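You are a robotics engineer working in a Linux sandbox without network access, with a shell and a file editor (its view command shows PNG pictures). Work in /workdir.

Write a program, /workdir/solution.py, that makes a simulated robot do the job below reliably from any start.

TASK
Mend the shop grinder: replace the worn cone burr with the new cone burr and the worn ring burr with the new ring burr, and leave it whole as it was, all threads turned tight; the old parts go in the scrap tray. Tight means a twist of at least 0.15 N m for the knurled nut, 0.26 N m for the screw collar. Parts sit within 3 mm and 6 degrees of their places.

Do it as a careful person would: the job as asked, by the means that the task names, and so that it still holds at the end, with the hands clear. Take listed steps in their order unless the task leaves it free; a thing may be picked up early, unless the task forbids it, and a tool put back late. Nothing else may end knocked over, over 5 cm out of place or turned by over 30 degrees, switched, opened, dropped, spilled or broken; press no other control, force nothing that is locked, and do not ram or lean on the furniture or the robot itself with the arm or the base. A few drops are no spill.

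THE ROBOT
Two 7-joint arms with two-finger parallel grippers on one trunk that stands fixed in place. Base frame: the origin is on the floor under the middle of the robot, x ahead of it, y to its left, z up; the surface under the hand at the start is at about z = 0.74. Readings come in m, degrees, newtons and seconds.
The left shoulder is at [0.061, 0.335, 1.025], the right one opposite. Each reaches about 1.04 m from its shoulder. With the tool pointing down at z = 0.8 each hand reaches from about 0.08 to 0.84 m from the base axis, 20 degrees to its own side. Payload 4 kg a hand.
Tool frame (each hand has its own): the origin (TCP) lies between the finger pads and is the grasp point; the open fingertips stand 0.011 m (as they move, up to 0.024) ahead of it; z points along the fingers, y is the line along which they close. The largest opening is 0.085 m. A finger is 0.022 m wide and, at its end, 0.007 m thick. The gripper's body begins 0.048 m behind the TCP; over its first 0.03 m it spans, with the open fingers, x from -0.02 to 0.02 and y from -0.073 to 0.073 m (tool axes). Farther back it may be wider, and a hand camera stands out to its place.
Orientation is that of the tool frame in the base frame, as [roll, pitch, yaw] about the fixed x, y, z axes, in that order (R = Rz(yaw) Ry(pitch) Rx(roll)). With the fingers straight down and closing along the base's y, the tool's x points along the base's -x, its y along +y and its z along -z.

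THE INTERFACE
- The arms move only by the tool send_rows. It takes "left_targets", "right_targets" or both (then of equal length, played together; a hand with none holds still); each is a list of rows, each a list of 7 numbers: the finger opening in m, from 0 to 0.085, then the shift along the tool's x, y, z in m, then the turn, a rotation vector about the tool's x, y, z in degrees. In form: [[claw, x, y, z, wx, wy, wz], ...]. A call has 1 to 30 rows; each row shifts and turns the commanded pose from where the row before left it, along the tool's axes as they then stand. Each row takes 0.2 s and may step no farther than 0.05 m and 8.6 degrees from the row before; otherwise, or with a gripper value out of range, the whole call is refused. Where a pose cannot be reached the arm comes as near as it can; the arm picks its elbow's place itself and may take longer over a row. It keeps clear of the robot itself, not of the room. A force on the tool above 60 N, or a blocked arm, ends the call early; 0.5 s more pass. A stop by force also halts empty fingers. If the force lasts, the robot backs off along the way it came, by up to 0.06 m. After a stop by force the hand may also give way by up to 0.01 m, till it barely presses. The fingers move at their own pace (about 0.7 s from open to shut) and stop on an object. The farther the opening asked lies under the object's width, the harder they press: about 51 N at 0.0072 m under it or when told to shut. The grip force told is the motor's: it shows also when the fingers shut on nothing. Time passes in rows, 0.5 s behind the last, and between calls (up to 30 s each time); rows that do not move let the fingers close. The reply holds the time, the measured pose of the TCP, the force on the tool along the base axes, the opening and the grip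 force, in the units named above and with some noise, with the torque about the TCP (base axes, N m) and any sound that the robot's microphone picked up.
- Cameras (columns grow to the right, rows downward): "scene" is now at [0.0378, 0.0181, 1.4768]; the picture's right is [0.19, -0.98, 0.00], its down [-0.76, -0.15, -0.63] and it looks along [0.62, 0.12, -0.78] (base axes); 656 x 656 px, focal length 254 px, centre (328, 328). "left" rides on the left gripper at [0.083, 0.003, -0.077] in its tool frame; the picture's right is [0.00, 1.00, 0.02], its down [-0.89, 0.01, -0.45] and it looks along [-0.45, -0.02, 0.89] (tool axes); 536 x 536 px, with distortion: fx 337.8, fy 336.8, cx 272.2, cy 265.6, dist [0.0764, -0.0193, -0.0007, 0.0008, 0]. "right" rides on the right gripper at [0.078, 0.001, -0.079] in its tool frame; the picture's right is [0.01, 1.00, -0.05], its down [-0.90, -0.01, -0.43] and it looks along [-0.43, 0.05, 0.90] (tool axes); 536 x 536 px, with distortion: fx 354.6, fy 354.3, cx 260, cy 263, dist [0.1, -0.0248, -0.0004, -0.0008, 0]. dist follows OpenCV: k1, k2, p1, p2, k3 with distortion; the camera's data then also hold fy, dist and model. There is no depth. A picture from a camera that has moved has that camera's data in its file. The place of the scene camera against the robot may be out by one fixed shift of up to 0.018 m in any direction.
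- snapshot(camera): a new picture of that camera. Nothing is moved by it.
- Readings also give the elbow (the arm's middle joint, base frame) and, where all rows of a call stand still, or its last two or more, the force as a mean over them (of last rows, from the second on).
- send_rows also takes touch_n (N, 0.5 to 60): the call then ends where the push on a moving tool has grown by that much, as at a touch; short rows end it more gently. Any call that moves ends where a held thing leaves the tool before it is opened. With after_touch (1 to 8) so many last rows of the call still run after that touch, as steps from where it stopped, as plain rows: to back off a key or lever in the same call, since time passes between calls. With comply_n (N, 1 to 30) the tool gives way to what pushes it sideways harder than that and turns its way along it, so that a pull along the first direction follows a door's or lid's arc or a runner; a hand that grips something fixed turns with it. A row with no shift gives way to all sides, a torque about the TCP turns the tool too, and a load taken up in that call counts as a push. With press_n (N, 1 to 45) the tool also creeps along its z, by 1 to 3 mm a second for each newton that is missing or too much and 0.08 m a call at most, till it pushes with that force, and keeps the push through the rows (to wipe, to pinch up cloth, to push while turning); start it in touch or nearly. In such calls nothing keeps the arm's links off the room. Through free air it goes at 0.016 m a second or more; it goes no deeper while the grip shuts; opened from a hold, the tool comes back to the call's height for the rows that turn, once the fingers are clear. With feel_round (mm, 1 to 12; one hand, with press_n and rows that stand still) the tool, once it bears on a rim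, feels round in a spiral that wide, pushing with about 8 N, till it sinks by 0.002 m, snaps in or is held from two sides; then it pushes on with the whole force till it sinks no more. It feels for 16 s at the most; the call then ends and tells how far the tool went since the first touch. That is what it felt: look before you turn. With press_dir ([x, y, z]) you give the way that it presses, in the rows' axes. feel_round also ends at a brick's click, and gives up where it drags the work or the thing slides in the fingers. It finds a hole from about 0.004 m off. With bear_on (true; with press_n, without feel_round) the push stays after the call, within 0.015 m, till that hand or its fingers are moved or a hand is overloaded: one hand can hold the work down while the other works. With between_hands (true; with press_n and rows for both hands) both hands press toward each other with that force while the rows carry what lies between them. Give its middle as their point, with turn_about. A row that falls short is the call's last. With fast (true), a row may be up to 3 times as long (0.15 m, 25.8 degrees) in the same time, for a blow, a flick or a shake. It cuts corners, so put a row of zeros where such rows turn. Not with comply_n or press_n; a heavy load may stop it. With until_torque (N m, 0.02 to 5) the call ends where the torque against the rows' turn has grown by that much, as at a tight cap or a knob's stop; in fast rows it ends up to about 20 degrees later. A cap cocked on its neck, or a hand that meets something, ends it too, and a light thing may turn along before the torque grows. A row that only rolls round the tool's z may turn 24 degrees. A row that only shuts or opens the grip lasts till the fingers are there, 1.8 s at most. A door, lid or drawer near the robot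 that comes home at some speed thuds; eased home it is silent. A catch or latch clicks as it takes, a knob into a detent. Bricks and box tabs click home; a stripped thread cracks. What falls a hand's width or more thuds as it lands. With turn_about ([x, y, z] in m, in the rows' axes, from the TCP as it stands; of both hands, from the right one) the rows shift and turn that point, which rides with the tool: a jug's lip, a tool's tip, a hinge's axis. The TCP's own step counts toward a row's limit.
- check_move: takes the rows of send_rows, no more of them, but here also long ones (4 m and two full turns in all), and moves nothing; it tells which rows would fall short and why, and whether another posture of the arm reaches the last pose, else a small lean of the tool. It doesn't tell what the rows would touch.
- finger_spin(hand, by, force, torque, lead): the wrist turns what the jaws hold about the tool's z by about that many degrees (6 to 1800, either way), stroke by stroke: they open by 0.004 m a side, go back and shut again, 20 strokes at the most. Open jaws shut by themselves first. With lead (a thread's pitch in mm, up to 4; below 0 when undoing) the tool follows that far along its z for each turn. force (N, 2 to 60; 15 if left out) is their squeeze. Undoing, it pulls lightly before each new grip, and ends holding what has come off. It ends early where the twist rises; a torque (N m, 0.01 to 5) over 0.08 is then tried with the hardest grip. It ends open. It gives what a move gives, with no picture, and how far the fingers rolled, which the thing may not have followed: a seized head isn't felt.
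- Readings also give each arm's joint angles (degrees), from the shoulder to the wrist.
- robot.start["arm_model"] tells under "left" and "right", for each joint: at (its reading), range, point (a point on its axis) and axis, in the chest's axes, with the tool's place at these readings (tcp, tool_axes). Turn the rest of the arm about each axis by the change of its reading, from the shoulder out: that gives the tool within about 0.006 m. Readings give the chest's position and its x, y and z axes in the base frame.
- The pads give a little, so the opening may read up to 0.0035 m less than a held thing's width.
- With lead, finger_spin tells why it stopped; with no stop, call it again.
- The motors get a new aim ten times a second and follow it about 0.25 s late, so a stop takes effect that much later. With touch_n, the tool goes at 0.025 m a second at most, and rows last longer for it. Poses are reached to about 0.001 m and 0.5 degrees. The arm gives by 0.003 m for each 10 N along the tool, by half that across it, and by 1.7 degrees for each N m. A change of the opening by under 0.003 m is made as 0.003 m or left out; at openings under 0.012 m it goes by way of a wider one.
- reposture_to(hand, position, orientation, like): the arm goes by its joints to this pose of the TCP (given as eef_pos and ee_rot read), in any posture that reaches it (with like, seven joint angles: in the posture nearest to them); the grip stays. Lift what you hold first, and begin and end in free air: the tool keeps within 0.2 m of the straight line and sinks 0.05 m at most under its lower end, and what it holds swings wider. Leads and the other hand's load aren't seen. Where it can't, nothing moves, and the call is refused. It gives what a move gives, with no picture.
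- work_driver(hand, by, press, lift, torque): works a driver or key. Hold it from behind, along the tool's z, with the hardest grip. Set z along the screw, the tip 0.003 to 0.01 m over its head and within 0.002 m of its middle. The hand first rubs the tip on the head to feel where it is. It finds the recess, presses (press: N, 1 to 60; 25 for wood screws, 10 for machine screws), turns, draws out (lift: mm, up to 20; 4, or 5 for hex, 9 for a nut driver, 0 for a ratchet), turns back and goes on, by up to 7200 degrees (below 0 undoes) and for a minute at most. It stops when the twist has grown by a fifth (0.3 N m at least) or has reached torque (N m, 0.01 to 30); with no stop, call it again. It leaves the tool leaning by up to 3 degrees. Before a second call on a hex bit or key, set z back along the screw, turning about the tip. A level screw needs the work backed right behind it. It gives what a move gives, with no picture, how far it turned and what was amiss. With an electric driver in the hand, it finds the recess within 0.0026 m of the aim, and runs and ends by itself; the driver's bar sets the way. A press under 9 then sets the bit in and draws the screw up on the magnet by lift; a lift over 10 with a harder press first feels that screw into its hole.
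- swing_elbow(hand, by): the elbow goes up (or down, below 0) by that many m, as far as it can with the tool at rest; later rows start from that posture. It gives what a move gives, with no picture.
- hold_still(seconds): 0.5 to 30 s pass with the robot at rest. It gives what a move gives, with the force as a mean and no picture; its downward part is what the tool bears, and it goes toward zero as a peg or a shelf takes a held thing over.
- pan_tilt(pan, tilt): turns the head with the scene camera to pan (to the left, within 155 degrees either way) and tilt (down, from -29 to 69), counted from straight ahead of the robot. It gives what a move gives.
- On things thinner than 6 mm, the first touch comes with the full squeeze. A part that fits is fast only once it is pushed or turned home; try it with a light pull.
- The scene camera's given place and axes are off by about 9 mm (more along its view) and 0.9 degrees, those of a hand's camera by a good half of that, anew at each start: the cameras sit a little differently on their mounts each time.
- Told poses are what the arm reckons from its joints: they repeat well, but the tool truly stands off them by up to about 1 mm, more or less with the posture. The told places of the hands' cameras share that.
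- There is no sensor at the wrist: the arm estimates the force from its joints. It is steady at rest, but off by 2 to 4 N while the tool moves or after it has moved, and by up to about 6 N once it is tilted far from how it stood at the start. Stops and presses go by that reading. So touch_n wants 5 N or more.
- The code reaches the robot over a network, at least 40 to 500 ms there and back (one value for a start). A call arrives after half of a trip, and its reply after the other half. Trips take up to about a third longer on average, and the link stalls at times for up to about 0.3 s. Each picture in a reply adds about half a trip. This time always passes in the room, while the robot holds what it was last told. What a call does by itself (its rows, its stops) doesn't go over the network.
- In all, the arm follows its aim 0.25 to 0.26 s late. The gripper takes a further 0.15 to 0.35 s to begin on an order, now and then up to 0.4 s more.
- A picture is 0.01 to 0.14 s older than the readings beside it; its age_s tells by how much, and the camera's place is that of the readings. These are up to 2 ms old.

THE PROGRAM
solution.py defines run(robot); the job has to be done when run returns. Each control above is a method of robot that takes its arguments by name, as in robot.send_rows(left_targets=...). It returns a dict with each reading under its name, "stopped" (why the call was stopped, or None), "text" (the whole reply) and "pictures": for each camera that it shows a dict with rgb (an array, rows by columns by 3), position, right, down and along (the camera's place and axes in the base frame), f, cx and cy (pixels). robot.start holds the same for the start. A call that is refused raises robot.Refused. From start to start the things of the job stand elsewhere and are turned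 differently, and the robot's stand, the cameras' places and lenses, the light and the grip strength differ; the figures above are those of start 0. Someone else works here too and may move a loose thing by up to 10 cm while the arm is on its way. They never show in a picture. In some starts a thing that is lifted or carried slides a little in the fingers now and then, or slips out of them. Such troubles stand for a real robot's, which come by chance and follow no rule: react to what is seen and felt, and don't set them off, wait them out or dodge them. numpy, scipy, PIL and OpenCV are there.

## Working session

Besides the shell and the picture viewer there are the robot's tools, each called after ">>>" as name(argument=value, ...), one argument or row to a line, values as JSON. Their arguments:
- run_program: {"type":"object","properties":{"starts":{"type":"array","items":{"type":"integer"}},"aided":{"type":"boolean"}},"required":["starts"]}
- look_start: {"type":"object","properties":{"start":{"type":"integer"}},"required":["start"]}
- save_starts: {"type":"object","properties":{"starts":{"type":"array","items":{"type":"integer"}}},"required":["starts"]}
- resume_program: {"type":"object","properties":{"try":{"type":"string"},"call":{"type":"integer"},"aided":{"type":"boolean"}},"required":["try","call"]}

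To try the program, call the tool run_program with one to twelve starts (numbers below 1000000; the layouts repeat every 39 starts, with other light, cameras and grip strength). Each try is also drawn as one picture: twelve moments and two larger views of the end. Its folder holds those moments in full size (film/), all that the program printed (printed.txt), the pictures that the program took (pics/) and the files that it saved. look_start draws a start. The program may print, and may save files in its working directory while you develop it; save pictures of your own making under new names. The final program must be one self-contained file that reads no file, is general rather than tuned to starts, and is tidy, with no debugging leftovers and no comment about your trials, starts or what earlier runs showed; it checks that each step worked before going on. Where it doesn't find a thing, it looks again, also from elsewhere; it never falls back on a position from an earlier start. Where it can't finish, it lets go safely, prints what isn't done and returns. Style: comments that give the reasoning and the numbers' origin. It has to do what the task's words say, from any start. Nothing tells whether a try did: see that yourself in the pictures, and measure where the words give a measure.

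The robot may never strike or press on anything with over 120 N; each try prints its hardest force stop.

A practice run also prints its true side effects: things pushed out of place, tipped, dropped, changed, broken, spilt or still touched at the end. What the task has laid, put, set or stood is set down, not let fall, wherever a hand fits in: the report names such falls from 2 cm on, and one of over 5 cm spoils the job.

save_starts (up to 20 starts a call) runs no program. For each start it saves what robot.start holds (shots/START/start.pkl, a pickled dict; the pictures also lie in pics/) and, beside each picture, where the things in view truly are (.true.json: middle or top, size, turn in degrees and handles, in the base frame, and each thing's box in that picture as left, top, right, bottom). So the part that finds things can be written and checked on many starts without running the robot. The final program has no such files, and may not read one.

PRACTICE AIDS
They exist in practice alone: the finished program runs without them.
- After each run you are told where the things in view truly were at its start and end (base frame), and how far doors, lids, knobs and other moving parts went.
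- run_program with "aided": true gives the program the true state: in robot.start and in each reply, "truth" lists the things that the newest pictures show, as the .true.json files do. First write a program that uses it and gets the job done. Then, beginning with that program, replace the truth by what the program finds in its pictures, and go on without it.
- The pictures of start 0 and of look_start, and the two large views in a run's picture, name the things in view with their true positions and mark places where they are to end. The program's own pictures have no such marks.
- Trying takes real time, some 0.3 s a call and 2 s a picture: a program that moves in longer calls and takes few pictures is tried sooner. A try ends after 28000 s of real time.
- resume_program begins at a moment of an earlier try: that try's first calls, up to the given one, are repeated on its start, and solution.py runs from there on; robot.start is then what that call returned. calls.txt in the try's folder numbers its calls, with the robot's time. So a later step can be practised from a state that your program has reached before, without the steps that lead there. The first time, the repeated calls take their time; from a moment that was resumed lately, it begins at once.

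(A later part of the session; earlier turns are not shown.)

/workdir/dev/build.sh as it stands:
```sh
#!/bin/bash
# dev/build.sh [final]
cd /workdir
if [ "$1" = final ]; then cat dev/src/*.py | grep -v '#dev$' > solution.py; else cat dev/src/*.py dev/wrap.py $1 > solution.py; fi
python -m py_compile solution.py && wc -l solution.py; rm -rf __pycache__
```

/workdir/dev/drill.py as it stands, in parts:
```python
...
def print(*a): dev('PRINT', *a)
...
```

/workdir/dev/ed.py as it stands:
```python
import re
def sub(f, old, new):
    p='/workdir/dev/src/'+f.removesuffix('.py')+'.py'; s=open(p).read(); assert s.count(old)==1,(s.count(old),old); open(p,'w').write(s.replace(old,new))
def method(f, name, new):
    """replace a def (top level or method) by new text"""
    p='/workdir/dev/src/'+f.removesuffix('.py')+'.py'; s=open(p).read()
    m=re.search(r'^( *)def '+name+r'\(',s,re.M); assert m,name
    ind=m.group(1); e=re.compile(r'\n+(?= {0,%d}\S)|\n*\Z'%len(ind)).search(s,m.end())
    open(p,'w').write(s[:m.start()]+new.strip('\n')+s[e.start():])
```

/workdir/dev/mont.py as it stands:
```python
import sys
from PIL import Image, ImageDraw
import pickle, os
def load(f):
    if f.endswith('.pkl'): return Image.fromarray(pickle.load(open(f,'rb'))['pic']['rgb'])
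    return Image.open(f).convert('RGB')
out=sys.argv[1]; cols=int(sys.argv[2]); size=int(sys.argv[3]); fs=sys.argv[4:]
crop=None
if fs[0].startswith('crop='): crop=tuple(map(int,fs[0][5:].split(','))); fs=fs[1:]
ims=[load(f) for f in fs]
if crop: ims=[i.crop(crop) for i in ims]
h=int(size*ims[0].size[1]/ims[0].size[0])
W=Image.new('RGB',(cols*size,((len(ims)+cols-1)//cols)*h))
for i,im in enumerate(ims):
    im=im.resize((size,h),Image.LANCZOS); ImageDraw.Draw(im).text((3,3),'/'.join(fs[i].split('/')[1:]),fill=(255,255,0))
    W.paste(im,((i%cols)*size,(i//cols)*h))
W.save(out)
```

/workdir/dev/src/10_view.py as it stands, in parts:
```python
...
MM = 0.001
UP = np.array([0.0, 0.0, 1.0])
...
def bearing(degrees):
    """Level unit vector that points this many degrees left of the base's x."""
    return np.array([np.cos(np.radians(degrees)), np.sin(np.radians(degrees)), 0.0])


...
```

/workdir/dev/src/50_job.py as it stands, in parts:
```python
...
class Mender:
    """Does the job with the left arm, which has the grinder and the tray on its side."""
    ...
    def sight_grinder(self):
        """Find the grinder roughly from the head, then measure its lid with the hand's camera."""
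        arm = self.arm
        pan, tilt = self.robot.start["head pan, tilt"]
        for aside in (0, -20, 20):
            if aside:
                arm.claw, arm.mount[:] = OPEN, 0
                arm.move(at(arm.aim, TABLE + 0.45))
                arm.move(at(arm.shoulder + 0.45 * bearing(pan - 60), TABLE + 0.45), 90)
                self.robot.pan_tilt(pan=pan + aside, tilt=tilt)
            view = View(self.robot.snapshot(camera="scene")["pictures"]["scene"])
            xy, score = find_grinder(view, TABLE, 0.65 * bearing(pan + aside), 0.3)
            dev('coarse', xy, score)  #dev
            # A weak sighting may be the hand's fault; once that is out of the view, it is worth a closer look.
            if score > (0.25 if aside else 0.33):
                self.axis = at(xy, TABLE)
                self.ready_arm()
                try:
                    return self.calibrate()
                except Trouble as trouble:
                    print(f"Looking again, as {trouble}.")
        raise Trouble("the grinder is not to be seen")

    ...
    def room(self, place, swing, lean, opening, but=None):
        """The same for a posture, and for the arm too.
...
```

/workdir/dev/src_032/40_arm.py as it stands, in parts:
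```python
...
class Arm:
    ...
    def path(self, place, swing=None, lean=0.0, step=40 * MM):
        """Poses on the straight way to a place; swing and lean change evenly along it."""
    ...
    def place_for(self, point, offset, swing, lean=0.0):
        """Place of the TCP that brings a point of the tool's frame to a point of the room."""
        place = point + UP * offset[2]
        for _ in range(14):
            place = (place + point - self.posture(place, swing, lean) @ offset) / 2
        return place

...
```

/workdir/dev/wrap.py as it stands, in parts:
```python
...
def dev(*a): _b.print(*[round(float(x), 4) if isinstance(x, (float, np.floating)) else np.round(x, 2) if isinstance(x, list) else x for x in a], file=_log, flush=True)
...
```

>>> run_program(
  starts=[219,220,221,222,223,224,225,226,227,228,229,230],
)

```text
start 219: the program ran to its end; ended at 1624 s after 847 calls; force stops 0; side effects: none; picture: runs/038_start219/film.png
truly, at the start (base frame, m): new cone burr middle [0.755, 0.087, 0.752], turned 156.0 degrees; new ring burr middle [0.686, 0.154, 0.751], turned 89.0 degrees; bean hopper middle [0.693, 0.27, 0.951], turned -85.0 degrees; hopper lid middle [0.693, 0.27, 1.008], turned -85.0 degrees; screw collar middle [0.693, 0.27, 0.888], turned -85.0 degrees; scrap tray top [0.778, 0.465, 0.743], turned -66.0 degrees; outlet gate middle [0.581, -0.092, 0.786], turned -65.0 degrees; slotted block middle [0.581, -0.092, 0.752], turned -65.0 degrees
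truly, at the end (base frame, m): bean hopper middle [0.693, 0.269, 0.951], turned -83.0 degrees; hopper lid middle [0.693, 0.269, 1.008], turned -87.0 degrees; screw collar middle [0.693, 0.27, 0.888], turned 9.0 degrees; worn cone burr middle [0.794, 0.432, 0.756], turned -160.0 degrees; worn ring burr middle [0.77, 0.484, 0.755], turned -113.0 degrees; scrap tray top [0.778, 0.465, 0.743], turned -66.0 degrees; outlet gate middle [0.581, -0.092, 0.786], turned -65.0 degrees; white bush middle [0.691, -0.043, 0.752], turned -50.0 degrees; leaflet middle [0.956, 0.03, 0.867], turned -83.0 degrees
Beginning this step anew, as the nut slipped out of the fingers.

start 220: the program ran to its end; ended at 1663 s after 854 calls; force stops 0; side effects: none; picture: runs/038_start220/film.png
truly, at the start (base frame, m): new cone burr middle [0.579, 0.094, 0.752], turned 180.0 degrees; new ring burr middle [0.828, -0.118, 0.751], turned 38.0 degrees; bean hopper middle [0.681, 0.229, 0.95], turned -89.0 degrees; hopper lid middle [0.681, 0.229, 1.006], turned -89.0 degrees; screw collar middle [0.681, 0.229, 0.888], turned -89.0 degrees; scrap tray top [0.756, 0.44, 0.743], turned -101.0 degrees; outlet gate middle [0.608, -0.121, 0.783], turned -96.0 degrees; slotted block middle [0.608, -0.121, 0.751], turned -96.0 degrees
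truly, at the end (base frame, m): bean hopper middle [0.681, 0.23, 0.95], turned -90.0 degrees; hopper lid middle [0.681, 0.23, 1.006], turned -89.0 degrees; screw collar middle [0.681, 0.229, 0.888], turned -145.0 degrees; worn cone burr middle [0.749, 0.406, 0.756], turned 16.0 degrees; worn ring burr middle [0.761, 0.461, 0.755], turned -40.0 degrees; scrap tray top [0.757, 0.44, 0.743], turned -101.0 degrees; outlet gate middle [0.608, -0.121, 0.783], turned -96.0 degrees; white bush middle [0.68, -0.085, 0.753], turned -125.0 degrees

start 221: the program ran to its end; ended at 1768 s after 834 calls; force stops 0; side effects: none; picture: runs/038_start221/film.png
truly, at the start (base frame, m): new cone burr middle [0.659, -0.017, 0.748], turned 52.0 degrees; new ring burr middle [0.604, -0.071, 0.747], turned 84.0 degrees; bean hopper middle [0.633, 0.17, 0.937], turned -90.0 degrees; hopper lid middle [0.633, 0.17, 0.99], turned -90.0 degrees; screw collar middle [0.633, 0.17, 0.877], turned -90.0 degrees; scrap tray top [0.718, 0.373, 0.74], turned -92.0 degrees; tumbler middle [0.524, 0.321, 0.782], turned 77.0 degrees
truly, at the end (base frame, m): bean hopper middle [0.633, 0.169, 0.937], turned -89.0 degrees; hopper lid middle [0.634, 0.169, 0.99], turned -90.0 degrees; screw collar middle [0.633, 0.17, 0.877], turned 65.0 degrees; worn cone burr middle [0.718, 0.336, 0.752], turned -88.0 degrees; worn ring burr middle [0.72, 0.392, 0.751], turned -129.0 degrees; scrap tray top [0.718, 0.373, 0.74], turned -92.0 degrees; outlet gate middle [0.499, -0.189, 0.783], turned -100.0 degrees; leaflet middle [0.904, 0.046, 0.865], turned -76.0 degrees

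start 222: the program ran to its end; ended at 1617 s after 814 calls; force stops 0; side effects: none; picture: runs/038_start222/film.png
truly, at the start (base frame, m): new cone burr middle [0.517, 0.114, 0.751], turned 145.0 degrees; new ring burr middle [0.601, 0.062, 0.75], turned -98.0 degrees; bean hopper middle [0.58, 0.26, 0.938], turned -81.0 degrees; hopper lid middle [0.58, 0.26, 0.991], turned -81.0 degrees; screw collar middle [0.58, 0.26, 0.879], turned -81.0 degrees; scrap tray top [0.622, 0.464, 0.743], turned -63.0 degrees; outlet gate middle [0.51, -0.086, 0.786], turned -126.0 degrees; slotted block middle [0.51, -0.086, 0.752], turned -126.0 degrees; scrap tray middle [0.622, 0.464, 0.754], turned -63.0 degrees
truly, at the end (base frame, m): bean hopper middle [0.58, 0.26, 0.938], turned -82.0 degrees; hopper lid middle [0.58, 0.26, 0.991], turned -84.0 degrees; screw collar middle [0.58, 0.26, 0.879], turned 106.0 degrees; worn cone burr middle [0.639, 0.433, 0.755], turned -138.0 degrees; worn ring burr middle [0.614, 0.483, 0.754], turned -73.0 degrees; scrap tray top [0.622, 0.464, 0.743], turned -63.0 degrees; outlet gate middle [0.51, -0.086, 0.786], turned -126.0 degrees

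start 223: the program ran to its end; ended at 1746 s after 887 calls; force stops 0; side effects: none; picture: runs/038_start223/film.png
truly, at the start (base frame, m): new cone burr middle [0.492, -0.117, 0.761], turned 176.0 degrees; new ring burr middle [0.498, -0.234, 0.76], turned 120.0 degrees; bean hopper middle [0.628, 0.009, 0.95], turned -103.0 degrees; hopper lid middle [0.628, 0.009, 1.004], turned -103.0 degrees; screw collar middle [0.628, 0.009, 0.891], turned -103.0 degrees; scrap tray top [0.78, 0.189, 0.753], turned -98.0 degrees; outlet gate middle [0.438, -0.287, 0.792], turned -145.0 degrees; slotted block middle [0.438, -0.287, 0.761], turned -145.0 degrees
truly, at the end (base frame, m): bean hopper middle [0.628, 0.009, 0.95], turned -103.0 degrees; hopper lid middle [0.627, 0.01, 1.004], turned -104.0 degrees; screw collar middle [0.628, 0.009, 0.891], turned 74.0 degrees; worn cone burr middle [0.775, 0.153, 0.765], turned 3.0 degrees; worn ring burr middle [0.782, 0.209, 0.764], turned -127.0 degrees; scrap tray top [0.78, 0.189, 0.753], turned -98.0 degrees; outlet gate middle [0.438, -0.287, 0.792], turned -145.0 degrees; steel arm middle [0.471, -0.398, 0.769], turned -8.0 degrees; leaflet middle [0.83, -0.274, 0.888], turned -99.0 degrees

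start 224: the program ran to its end; ended at 1541 s after 795 calls; force stops 0; side effects: none; picture: runs/038_start224/film.png
truly, at the start (base frame, m): new cone burr middle [0.559, 0.233, 0.762], turned -161.0 degrees; new ring burr middle [0.614, 0.108, 0.761], turned -112.0 degrees; bean hopper middle [0.641, 0.354, 0.953], turned -77.0 degrees; hopper lid middle [0.641, 0.354, 1.006], turned -77.0 degrees; screw collar middle [0.641, 0.354, 0.892], turned -77.0 degrees; scrap tray top [0.692, 0.546, 0.754], turned -87.0 degrees
truly, at the end (base frame, m): bean hopper middle [0.642, 0.355, 0.953], turned -76.0 degrees; hopper lid middle [0.642, 0.355, 1.006], turned -77.0 degrees; screw collar middle [0.641, 0.354, 0.892], turned 79.0 degrees; worn cone burr middle [0.695, 0.511, 0.766], turned 86.0 degrees; worn ring burr middle [0.69, 0.565, 0.765], turned -44.0 degrees; scrap tray top [0.692, 0.546, 0.754], turned -87.0 degrees; thick bleach bottle middle [0.726, 0.197, 0.883], turned 128.0 degrees; outlet gate middle [0.568, -0.017, 0.792], turned -61.0 degrees

start 225: the program ran to its end; ended at 1855 s after 873 calls; force stops 0; side effects: none; picture: runs/038_start225/film.png
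truly, at the start (base frame, m): new cone burr middle [0.642, 0.06, 0.743], turned -83.0 degrees; new ring burr middle [0.392, -0.011, 0.742], turned 58.0 degrees; bean hopper middle [0.534, 0.192, 0.946], turned -86.0 degrees; hopper lid middle [0.534, 0.192, 1.002], turned -86.0 degrees; screw collar middle [0.534, 0.192, 0.882], turned -86.0 degrees; scrap tray top [0.61, 0.398, 0.735], turned -73.0 degrees; outlet gate middle [0.469, -0.166, 0.778], turned -52.0 degrees; chaff brush middle [0.687, -0.073, 0.83], turned 125.0 degrees; white bush middle [0.56, -0.137, 0.744], turned -129.0 degrees; slotted block middle [0.469, -0.166, 0.743], turned -52.0 degrees
truly, at the end (base frame, m): bean hopper middle [0.534, 0.192, 0.946], turned -88.0 degrees; hopper lid middle [0.534, 0.191, 1.002], turned -86.0 degrees; screw collar middle [0.534, 0.192, 0.882], turned -179.0 degrees; worn cone burr middle [0.62, 0.365, 0.748], turned -68.0 degrees; worn ring burr middle [0.604, 0.418, 0.747], turned -16.0 degrees; scrap tray top [0.61, 0.398, 0.735], turned -73.0 degrees; chaff brush middle [0.687, -0.073, 0.83], turned 125.0 degrees; outlet gate middle [0.469, -0.166, 0.778], turned -52.0 degrees; white bush middle [0.56, -0.137, 0.744], turned -129.0 degrees
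Beginning this step anew, as the worn cone burr slipped out of the fingers.

start 226: the program ran to its end; ended at 1974 s after 1012 calls; force stops 0; side effects: none; picture: runs/038_start226/film.png
truly, at the start (base frame, m): new cone burr middle [0.709, -0.025, 0.744], turned -105.0 degrees; new ring burr middle [0.659, -0.052, 0.743], turned 97.0 degrees; bean hopper middle [0.635, 0.105, 0.941], turned -95.0 degrees; hopper lid middle [0.635, 0.105, 0.997], turned -95.0 degrees; screw collar middle [0.635, 0.105, 0.879], turned -95.0 degrees; scrap tray top [0.76, 0.272, 0.735], turned -104.0 degrees; outlet gate middle [0.504, -0.254, 0.777], turned -71.0 degrees; slotted block middle [0.504, -0.254, 0.744], turned -71.0 degrees; tumbler middle [0.532, 0.314, 0.777], turned -176.0 degrees
truly, at the end (base frame, m): bean hopper middle [0.635, 0.105, 0.941], turned -96.0 degrees; hopper lid middle [0.635, 0.105, 0.997], turned -95.0 degrees; screw collar middle [0.635, 0.105, 0.879], turned 169.0 degrees; worn cone burr middle [0.752, 0.238, 0.748], turned 38.0 degrees; worn ring burr middle [0.766, 0.292, 0.747], turned -137.0 degrees; scrap tray top [0.76, 0.272, 0.735], turned -104.0 degrees; outlet gate middle [0.504, -0.254, 0.777], turned -71.0 degrees

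start 227: the program ran to its end; ended at 1753 s after 841 calls; force stops 0; side effects: none; picture: runs/038_start227/film.png
truly, at the start (base frame, m): new cone burr middle [0.467, 0.025, 0.751], turned -141.0 degrees; new ring burr middle [0.569, 0.029, 0.75], turned 54.0 degrees; bean hopper middle [0.504, 0.232, 0.945], turned -82.0 degrees; hopper lid middle [0.504, 0.232, 1.0], turned -82.0 degrees; screw collar middle [0.504, 0.232, 0.884], turned -82.0 degrees; scrap tray top [0.573, 0.467, 0.743], turned -90.0 degrees; outlet gate middle [0.442, -0.089, 0.78], turned -64.0 degrees; tumbler middle [0.338, 0.491, 0.785], turned 41.0 degrees; slotted block middle [0.442, -0.089, 0.75], turned -64.0 degrees; scrap tray middle [0.573, 0.467, 0.754], turned -90.0 degrees; star knob middle [0.614, -0.078, 0.755], turned -78.0 degrees; white bush middle [0.519, -0.14, 0.752], turned -79.0 degrees
truly, at the end (base frame, m): bean hopper middle [0.505, 0.233, 0.945], turned -81.0 degrees; hopper lid middle [0.504, 0.233, 1.0], turned -82.0 degrees; screw collar middle [0.504, 0.232, 0.884], turned 7.0 degrees; worn cone burr middle [0.574, 0.431, 0.755], turned -72.0 degrees; worn ring burr middle [0.574, 0.487, 0.754], turned -111.0 degrees; scrap tray top [0.573, 0.467, 0.743], turned -90.0 degrees; outlet gate middle [0.442, -0.089, 0.78], turned -64.0 degrees; star knob middle [0.614, -0.078, 0.755], turned -78.0 degrees; slotted block middle [0.442, -0.089, 0.75], turned -64.0 degrees

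start 228: the program ran to its end; ended at 1411 s after 798 calls; force stops 0; side effects: none; picture: runs/038_start228/film.png
truly, at the start (base frame, m): new cone burr middle [0.535, 0.129, 0.76], turned -25.0 degrees; new ring burr middle [0.634, 0.131, 0.759], turned 150.0 degrees; bean hopper middle [0.538, 0.251, 0.952], turned -82.0 degrees; hopper lid middle [0.538, 0.251, 1.006], turned -82.0 degrees; screw collar middle [0.538, 0.251, 0.891], turned -82.0 degrees; scrap tray top [0.623, 0.45, 0.752], turned -77.0 degrees; outlet gate middle [0.512, -0.113, 0.79], turned -113.0 degrees; slotted block middle [0.512, -0.113, 0.759], turned -113.0 degrees
truly, at the end (base frame, m): bean hopper middle [0.538, 0.251, 0.952], turned -81.0 degrees; hopper lid middle [0.539, 0.251, 1.006], turned -82.0 degrees; screw collar middle [0.538, 0.251, 0.891], turned 53.0 degrees; worn cone burr middle [0.632, 0.415, 0.764], turned -124.0 degrees; worn ring burr middle [0.619, 0.469, 0.763], turned -103.0 degrees; scrap tray top [0.623, 0.45, 0.752], turned -77.0 degrees; outlet gate middle [0.512, -0.113, 0.79], turned -113.0 degrees

start 229: the program ran to its end; ended at 1642 s after 830 calls; force stops 0; side effects: none; picture: runs/038_start229/film.png
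truly, at the start (base frame, m): new cone burr middle [0.537, 0.381, 0.749], turned -137.0 degrees; new ring burr middle [0.586, 0.437, 0.748], turned -156.0 degrees; bean hopper middle [0.45, 0.47, 0.945], turned -55.0 degrees; hopper lid middle [0.45, 0.47, 1.0], turned -55.0 degrees; screw collar middle [0.45, 0.47, 0.883], turned -55.0 degrees; scrap tray top [0.424, 0.699, 0.741], turned -48.0 degrees; outlet gate middle [0.547, 0.134, 0.781], turned 5.0 degrees; slotted block middle [0.547, 0.134, 0.749], turned 5.0 degrees
truly, at the end (base frame, m): bean hopper middle [0.45, 0.469, 0.945], turned -56.0 degrees; hopper lid middle [0.451, 0.469, 1.0], turned -56.0 degrees; screw collar middle [0.45, 0.47, 0.883], turned 62.0 degrees; worn cone burr middle [0.448, 0.674, 0.753], turned -77.0 degrees; worn ring burr middle [0.411, 0.714, 0.752], turned -86.0 degrees; scrap tray top [0.424, 0.7, 0.741], turned -48.0 degrees; outlet gate middle [0.547, 0.134, 0.781], turned 5.0 degrees; white bush middle [0.655, 0.216, 0.75], turned -26.0 degrees

start 230: the program ran to its end; ended at 1410 s after 808 calls; force stops 0; side effects: none; picture: runs/038_start230/film.png
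truly, at the start (base frame, m): new cone burr middle [0.535, 0.033, 0.753], turned 14.0 degrees; new ring burr middle [0.766, 0.089, 0.752], turned 137.0 degrees; bean hopper middle [0.658, 0.115, 0.944], turned -93.0 degrees; hopper lid middle [0.658, 0.115, 0.998], turned -93.0 degrees; screw collar middle [0.658, 0.115, 0.883], turned -93.0 degrees; scrap tray top [0.768, 0.284, 0.745], turned -79.0 degrees; outlet gate middle [0.52, -0.226, 0.783], turned -42.0 degrees
truly, at the end (base frame, m): bean hopper middle [0.658, 0.116, 0.944], turned -93.0 degrees; hopper lid middle [0.658, 0.115, 0.998], turned -93.0 degrees; screw collar middle [0.658, 0.115, 0.883], turned -63.0 degrees; worn cone burr middle [0.776, 0.248, 0.757], turned -95.0 degrees; worn ring burr middle [0.766, 0.304, 0.756], turned -120.0 degrees; scrap tray top [0.768, 0.284, 0.745], turned -79.0 degrees; tumbler middle [0.675, -0.145, 0.787], turned -129.0 degrees; outlet gate middle [0.52, -0.226, 0.783], turned -42.0 degrees
```

View /workdir/runs/038_start226/film.png

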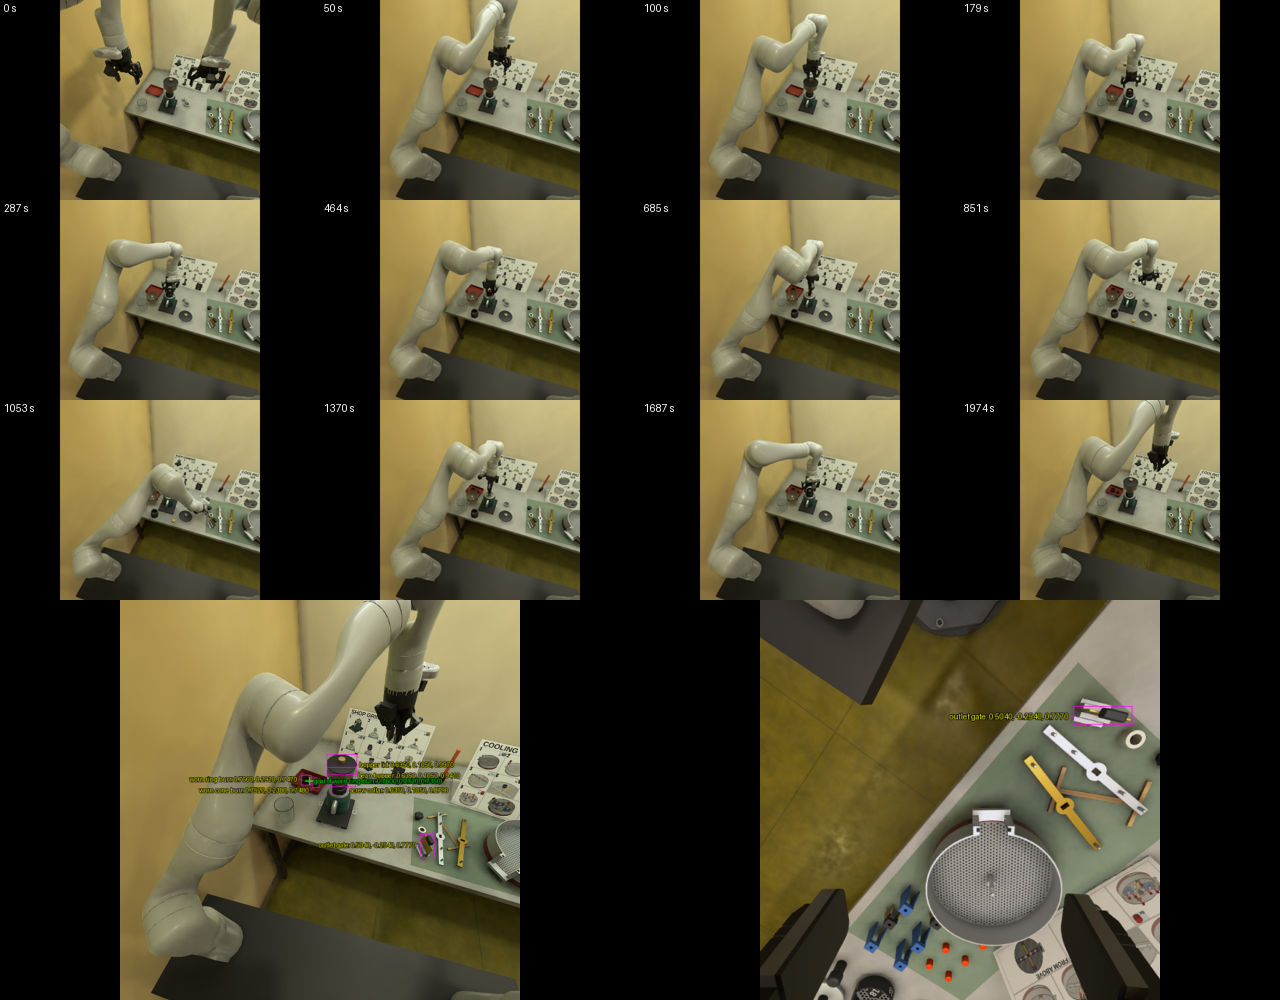

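```bash
cd /workdir; for d in runs/038_*; do echo $d $(grep -c finger_spin $d/calls.txt) $(grep finger_spin $d/calls.txt | cut -d' ' -f1) $(ls $d/pics | grep -c png); done
```

```text
runs/038_start219 2 619 758 47
runs/038_start220 2 564 767 51
runs/038_start221 2 566 746 49
runs/038_start222 2 583 727 42
runs/038_start223 2 570 794 51
runs/038_start224 2 564 711 42
runs/038_start225 2 631 784 49
runs/038_start226 2 777 924 61
runs/038_start227 2 604 751 42
runs/038_start228 2 571 714 42
runs/038_start229 2 598 745 42
runs/038_start230 2 556 723 44
```

```bash
cd /workdir && ls runs/038_start226/pics | grep png | tr '\n' ' '; grep -n snapshot runs/038_start226/calls.txt | cut -d: -f2 | awk '{printf "%s@%s ", $1, $2}'; echo; grep -n snapshot runs/038_start224/calls.txt | cut -d: -f2 | awk '{printf "%s@%s ", $1, $2}'; cat runs/038_start226/printed.txt
```

```text
000_left.png 000_right.png 000_scene.png 002_scene.png 007_left.png 011_left.png 015_left.png 019_left.png 023_left.png 031_left.png 035_left.png 040_left.png 045_left.png 050_left.png 053_left.png 057_left.png 099_left.png 1005_left.png 1008_left.png 1032_left.png 1035_left.png 103_left.png 1042_left.png 1045_left.png 132_left.png 136_left.png 139_left.png 142_left.png 258_left.png 296_left.png 435_left.png 470_left.png 476_left.png 481_left.png 507_left.png 512_left.png 552_left.png 557_left.png 576_left.png 581_left.png 585_left.png 588_left.png 591_left.png 595_left.png 600_left.png 617_left.png 622_left.png 639_left.png 645_left.png 661_left.png 666_left.png 694_left.png 697_left.png 716_left.png 725_left.png 748_left.png 751_left.png 855_left.png 858_left.png 890_left.png 895_left.png 2@3.1 6@15.1 9@19.2 12@23.8 15@30.1 18@34.4 25@50.1 28@52.6 32@59.5 36@63.9 40@68.5 43@72.3 46@76.0 80@131.8 83@136.0 108@175.7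 111@179.9 114@184.1 117@188.3 219@439.3 254@494.7 385@784.0 419@840.8 424@858.9 429@865.7 454@903.8 459@909.8 498@975.7 503@981.8 521@1004.7 526@1010.9 530@1016.6 533@1019.4 536@1022.2 540@1027.1 545@1034.0 561@1065.8 566@1072.6 583@1107.3 588@1114.0 604@1147.1 609@1154.1 636@1208.8 639@1213.1 657@1238.6 666@1248.7 689@1281.1 692@1285.3 792@1537.7 795@1542.1 827@1591.7 832@1599.7 939@1866.3 942@1870.5 965@1904.4 968@1908.8 975@1921.7 978@1925.9 
2@3.4 6@16.0 9@20.1 12@24.2 15@30.6 18@34.7 25@50.5 28@53.0 32@60.2 35@63.6 38@67.1 41@72.4 45@77.4 79@134.5 82@138.6 108@180.8 111@185.0 114@189.1 117@193.4 219@432.4 254@484.7 370@727.6 406@786.7 410@794.0 413@798.2 446@852.4 451@858.6 484@910.5 489@918.8 580@1130.0 583@1134.1 618@1183.5 621@1187.6 726@1443.2 729@1447.3 756@1484.0 759@1488.3 763@1494.1 766@1498.3 
```

```bash
cd /workdir && p=runs/038_start226/pics; python dev/mont.py /tmp/m226.png 5 280 $p/{470,476,507,552,576,585,595,617,639,661,694,716,725,748,855}_left.png
```

```text
(no output)
```

View /tmp/m226.png

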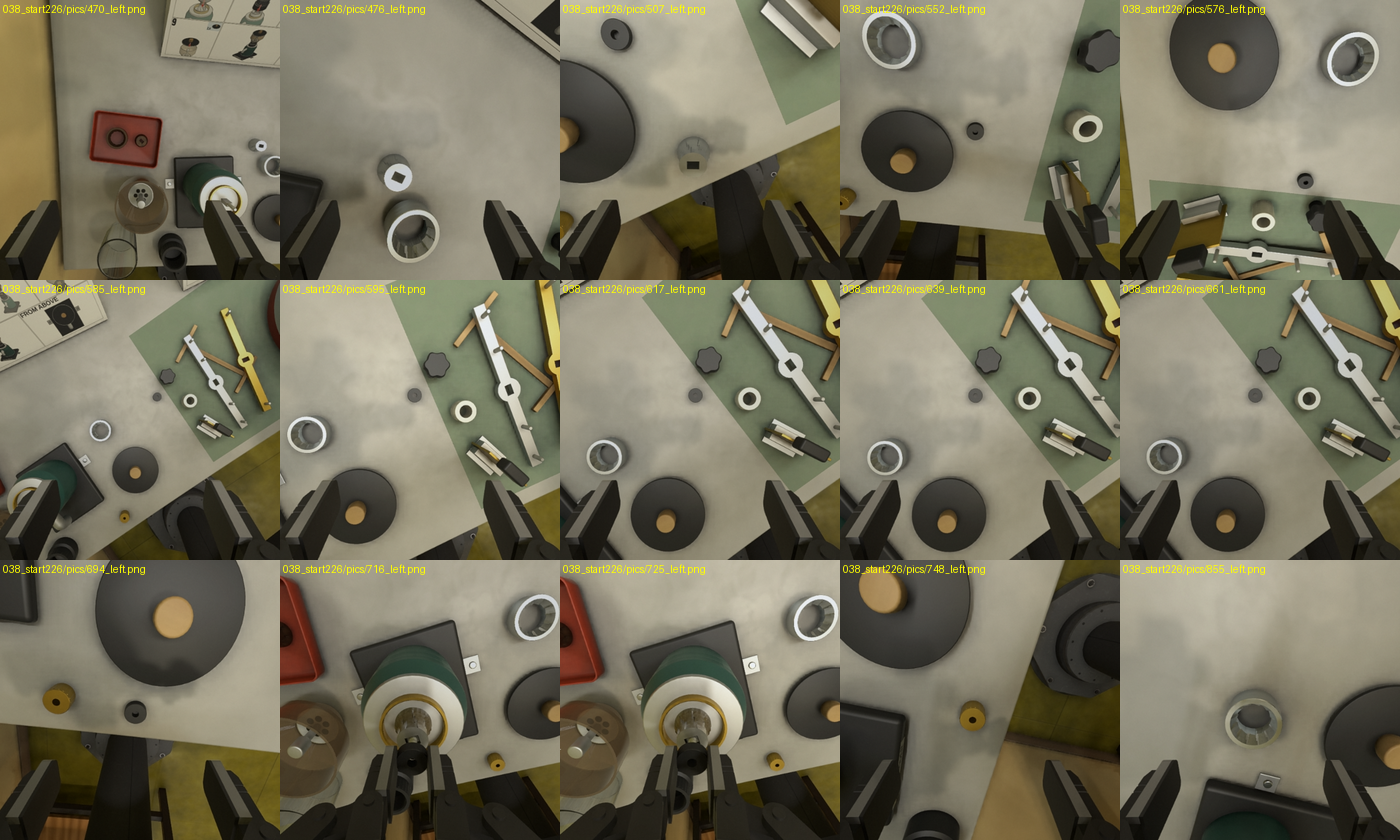

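```bash
cd /workdir && sed -n '545,625p' runs/038_start226/calls.txt | awk '{printf "%s@%s%s ", $1, $2, ($4=="send_rows"?"":"*")}'; echo; ls runs/038_start226; cp solution.py dev/final_038.py; cat runs/038_start226/pics/617_left.json
```

```text
545@1034.0* 546@1035.7 547@1039.6 548@1046.4 549@1051.5 550@1053.2 551@1054.2 552@1055.3 553@1056.2 554@1057.7 555@1058.7 556@1060.2 557@1062.2 558@1063.7 559@1064.6 560@1065.5 561@1065.8* 562@1067.4 563@1070.3 564@1071.4 565@1072.4 566@1072.6* 567@1074.5 568@1078.0 569@1084.9 570@1090.0 571@1091.8 572@1092.7 573@1093.8 574@1094.8 575@1096.9 576@1097.8 577@1099.5 578@1101.8 579@1103.7 580@1105.2 581@1106.2 582@1107.1 583@1107.3* 584@1108.8 585@1111.7 586@1112.8 587@1113.8 588@1114.0* 589@1115.8 590@1119.3 591@1126.0 592@1131.3 593@1133.0 594@1134.0 595@1135.1 596@1136.0 597@1137.5 598@1138.5 599@1140.0 600@1142.0 601@1144.2 602@1145.9 603@1146.9 604@1147.1* 605@1148.7 606@1151.6 607@1153.0 608@1153.9 609@1154.1* 610@1156.0 611@1159.6 612@1167.0 613@1172.2 614@1173.9 615@1174.8 616@1176.0 617@1176.9 618@1178.6 619@1180.9 620@1182.2 621@1185.1 622@1187.6 623@1189.8 624@1191.5 625@1193.6 
calls.txt
film
film.png
pics
printed.txt
solution.py
{"position": [0.6238, -0.1989, 1.0331], "right": [-0.6783, -0.7348, -0.007], "down": [-0.7332, 0.6761, 0.0738], "along": [-0.0494, 0.0552, -0.9972], "f": 400.2, "cx": 262.3, "cy": 263.7, "fy": 400.1, "dist": [0.0521, -0.0179, 0.0007, -0.0011, 0], "model": "radial", "age_s": 0.025}
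```

```bash
cd /workdir && cat > solution.py <<'EOF'
def run(robot):
    s = robot.start
    print({k: s[k] for k in ('left_eef_pos', 'left_ee_rot', 'left_gripper_width', 'left_contact_force', 'stopped')})
    d = robot.snapshot(camera='left')
    for t in d['truth']:
        if t['name'] in ('spacer ring', 'star knob', 'white bush'): print(t['name'], t.get('centre'), t.get('foot_top_z'), t.get('tilt'))
    raise SystemExit
EOF
```

```text
(no output)
```

>>> resume_program(
  try="038_start226",
  call=556,
  aided=true,
)

```text
start 226: the program ran to its end; ended at 1061 s after 1 calls; force stops 0; side effects: none; picture: runs/039_start226/film.png
truly, at the start (base frame, m): new cone burr middle [0.709, -0.025, 0.744], turned -105.0 degrees; new ring burr middle [0.659, -0.052, 0.743], turned 97.0 degrees; bean hopper middle [0.635, 0.105, 0.941], turned -95.0 degrees; hopper lid middle [0.635, 0.105, 0.997], turned -95.0 degrees; screw collar middle [0.635, 0.105, 0.879], turned -95.0 degrees; scrap tray top [0.76, 0.272, 0.735], turned -104.0 degrees; thick bleach bottle middle [0.521, 0.388, 0.865], turned 14.0 degrees; outlet gate middle [0.504, -0.254, 0.777], turned -71.0 degrees; slotted block middle [0.504, -0.254, 0.744], turned -71.0 degrees
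truly, at the end (base frame, m): spacer ring middle [0.637, -0.202, 0.735], turned 32.0 degrees; bean hopper middle [0.627, 0.255, 0.777], turned -96.0 degrees; finger guard middle [0.627, 0.255, 0.776], turned -96.0 degrees; hopper lid middle [0.536, -0.053, 0.748], turned -112.0 degrees; knurled nut middle [0.467, 0.035, 0.74], turned 46.0 degrees; screw collar middle [0.492, 0.199, 0.757], turned -35.0 degrees; worn cone burr middle [0.752, 0.238, 0.748], turned 38.0 degrees; worn ring burr middle [0.766, 0.292, 0.747], turned -137.0 degrees; white bush middle [0.583, -0.252, 0.745], turned -50.0 degrees; star knob middle [0.658, -0.245, 0.747], turned -118.0 degrees; outlet gate middle [0.504, -0.254, 0.777], turned -71.0 degrees; slotted block middle [0.504, -0.254, 0.744], turned -71.0 degrees; steel arm middle [0.578, -0.325, 0.749], turned -5.0 degrees; wooden ribs middle [0.618, -0.361, 0.735], turned 24.0 degrees; brass arm middle [0.576, -0.407, 0.752], turned -16.0 degrees; leaflet middle [0.984, -0.049, 0.86], turned -103.0 degrees
{'left_eef_pos': [0.6112, -0.1782, 0.78], 'left_ee_rot': [179.9, -42.7, -43.0], 'left_gripper_width': 0.0307, 'left_contact_force': [3.8, -2.4, 1.6], 'stopped': None}
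spacer ring [0.637, -0.202, 0.735] [0.731, 0.739] 0
white bush [0.583, -0.252, 0.745] [0.731, 0.758] 0
star knob [0.658, -0.245, 0.747] [0.731, 0.762] 0
```

```bash
cd /workdir && cp -r dev/src dev/src_038 && cat > /tmp/e.py <<'EOF'
import sys; sys.path.insert(0, 'dev')
from ed import *
sub('50_job', '''        arm = self.arm
        place = arm.place_for(part.foot + UP * part.waist, part.in_jaws, swing, lean)
        dev('pick\'''', '''        arm, offset = self.arm, part.in_jaws
        if lean > 8 and part.face == "foot":
            # A leaning finger dips its near corner, 11 mm off its middle. A flat part is taken so
            # far toward that corner that it just clears the table.
            cosine, sine, _ = bearing(lean)
            offset = offset - [max(11 * MM - (part.waist - 5 * MM * cosine) / sine, 0), 0, 0]
        place = arm.place_for(part.foot + UP * part.waist, offset, swing, lean)
        dev('pick\'''')
EOF
python /tmp/e.py; cat > dev/drill_lean.py <<'EOF'
_approach = Mender.approach
def approach(self, part, missed):
    if part.kind in ('spacer', 'nut') and (missed or not getattr(part, 'drilled', 0)):
        part.drilled = 1
        waist = part.foot + UP * part.waist
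        for lean in (44, 30, 15):
            if self.room(self.arm.place_for(waist, part.in_jaws, 180, lean), 180, lean, part.opening, part) > 0:
                dev('DRILL', part.name, lean); return 180, lean
    return _approach(self, part, missed)
Mender.approach = approach
EOF
dev/build.sh dev/drill_lean.py
```

```text
1670 solution.py
```

>>> run_program(
  starts=[226,219,223,230],
  aided=true,
)

```text
start 226: the program ran to its end; ended at 2557 s after 1336 calls; force stops 0; side effects: none; picture: runs/040_start226/film.png
truly, at the start (base frame, m): new cone burr middle [0.709, -0.025, 0.744], turned -105.0 degrees; new ring burr middle [0.659, -0.052, 0.743], turned 97.0 degrees; bean hopper middle [0.635, 0.105, 0.941], turned -95.0 degrees; hopper lid middle [0.635, 0.105, 0.997], turned -95.0 degrees; screw collar middle [0.635, 0.105, 0.879], turned -95.0 degrees; scrap tray top [0.76, 0.272, 0.735], turned -104.0 degrees; thick bleach bottle middle [0.521, 0.388, 0.865], turned 14.0 degrees; outlet gate middle [0.504, -0.254, 0.777], turned -71.0 degrees; slotted block middle [0.504, -0.254, 0.744], turned -71.0 degrees
truly, at the end (base frame, m): bean hopper middle [0.511, -0.022, 0.78], turned -105.0 degrees; finger guard middle [0.511, -0.022, 0.779], turned -105.0 degrees; hopper lid middle [0.619, 0.291, 0.748], turned -93.0 degrees; knurled nut middle [0.635, 0.105, 0.895], turned 109.0 degrees; screw collar middle [0.635, 0.105, 0.879], turned -95.0 degrees; worn cone burr middle [0.753, 0.239, 0.748], turned 53.0 degrees; worn ring burr middle [0.765, 0.292, 0.747], turned -47.0 degrees; scrap tray top [0.76, 0.272, 0.735], turned -104.0 degrees; outlet gate middle [0.504, -0.254, 0.777], turned -71.0 degrees
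Beginning this step anew, as the nut slipped out of the fingers.
Beginning this step anew, as there is no room for the nut.
Beginning this step anew, as the hopper is not to be found.
Beginning this step anew, as the hopper is not to be found.
Beginning this step anew, as the hopper is not to be found.
Beginning this step anew, as the hopper is not to be found.
Beginning this step anew, as the hopper is not to be found.
Stopped, as the hopper gave trouble 5 times. Not done: fit the hopper, fit the lid.

start 219: the program ran to its end; ended at 1731 s after 907 calls; force stops 0; side effects: none; picture: runs/040_start219/film.png
truly, at the start (base frame, m): new cone burr middle [0.755, 0.087, 0.752], turned 156.0 degrees; new ring burr middle [0.686, 0.154, 0.751], turned 89.0 degrees; bean hopper middle [0.693, 0.27, 0.951], turned -85.0 degrees; hopper lid middle [0.693, 0.27, 1.008], turned -85.0 degrees; screw collar middle [0.693, 0.27, 0.888], turned -85.0 degrees; scrap tray top [0.778, 0.465, 0.743], turned -66.0 degrees; outlet gate middle [0.581, -0.092, 0.786], turned -65.0 degrees; slotted block middle [0.581, -0.092, 0.752], turned -65.0 degrees
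truly, at the end (base frame, m): bean hopper middle [0.693, 0.27, 0.951], turned -85.0 degrees; hopper lid middle [0.693, 0.269, 1.008], turned -85.0 degrees; screw collar middle [0.693, 0.27, 0.888], turned 8.0 degrees; worn cone burr middle [0.792, 0.433, 0.756], turned -159.0 degrees; worn ring burr middle [0.77, 0.483, 0.755], turned -100.0 degrees; scrap tray top [0.778, 0.465, 0.743], turned -66.0 degrees; outlet gate middle [0.581, -0.092, 0.786], turned -65.0 degrees; white bush middle [0.691, -0.043, 0.752], turned -50.0 degrees; leaflet middle [0.956, 0.03, 0.867], turned -83.0 degrees
Beginning this step anew, as the nut slipped out of the fingers.

start 223: the program ran to its end; ended at 2058 s after 1078 calls; force stops 0; side effects: none; picture: runs/040_start223/film.png
truly, at the start (base frame, m): new cone burr middle [0.492, -0.117, 0.761], turned 176.0 degrees; new ring burr middle [0.498, -0.234, 0.76], turned 120.0 degrees; bean hopper middle [0.628, 0.009, 0.95], turned -103.0 degrees; hopper lid middle [0.628, 0.009, 1.004], turned -103.0 degrees; screw collar middle [0.628, 0.009, 0.891], turned -103.0 degrees; scrap tray top [0.78, 0.189, 0.753], turned -98.0 degrees; chaff brush middle [0.58, -0.159, 0.849], turned -72.0 degrees; outlet gate middle [0.438, -0.287, 0.792], turned -145.0 degrees; slotted block middle [0.438, -0.287, 0.761], turned -145.0 degrees
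truly, at the end (base frame, m): bean hopper middle [0.627, 0.009, 0.95], turned -105.0 degrees; hopper lid middle [0.627, 0.009, 1.004], turned -103.0 degrees; screw collar middle [0.628, 0.009, 0.891], turned 98.0 degrees; worn cone burr middle [0.774, 0.155, 0.765], turned 1.0 degrees; worn ring burr middle [0.783, 0.21, 0.764], turned -126.0 degrees; scrap tray top [0.78, 0.189, 0.753], turned -98.0 degrees; chaff brush middle [0.58, -0.159, 0.849], turned -72.0 degrees; outlet gate middle [0.438, -0.287, 0.792], turned -145.0 degrees; steel arm middle [0.471, -0.398, 0.769], turned -8.0 degrees; leaflet middle [0.83, -0.274, 0.888], turned -99.0 degrees; slotted block middle [0.438, -0.287, 0.761], turned -145.0 degrees
Beginning this step anew, as the spacer slipped out of the fingers.
Beginning this step anew, as the new ring burr slipped out of the fingers.

start 230: the program ran to its end; ended at 1503 s after 863 calls; force stops 0; side effects: none; picture: runs/040_start230/film.png
truly, at the start (base frame, m): new cone burr middle [0.535, 0.033, 0.753], turned 14.0 degrees; new ring burr middle [0.766, 0.089, 0.752], turned 137.0 degrees; bean hopper middle [0.658, 0.115, 0.944], turned -93.0 degrees; hopper lid middle [0.658, 0.115, 0.998], turned -93.0 degrees; screw collar middle [0.658, 0.115, 0.883], turned -93.0 degrees; scrap tray top [0.768, 0.284, 0.745], turned -79.0 degrees; chaff brush middle [0.594, -0.094, 0.841], turned -17.0 degrees; outlet gate middle [0.52, -0.226, 0.783], turned -42.0 degrees
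truly, at the end (base frame, m): bean hopper middle [0.658, 0.116, 0.944], turned -95.0 degrees; hopper lid middle [0.658, 0.116, 0.998], turned -93.0 degrees; screw collar middle [0.658, 0.115, 0.883], turned -161.0 degrees; worn cone burr middle [0.778, 0.249, 0.757], turned 85.0 degrees; worn ring burr middle [0.766, 0.304, 0.756], turned -121.0 degrees; scrap tray top [0.768, 0.284, 0.745], turned -79.0 degrees; chaff brush middle [0.594, -0.094, 0.841], turned -17.0 degrees; outlet gate middle [0.52, -0.226, 0.783], turned -42.0 degrees
```

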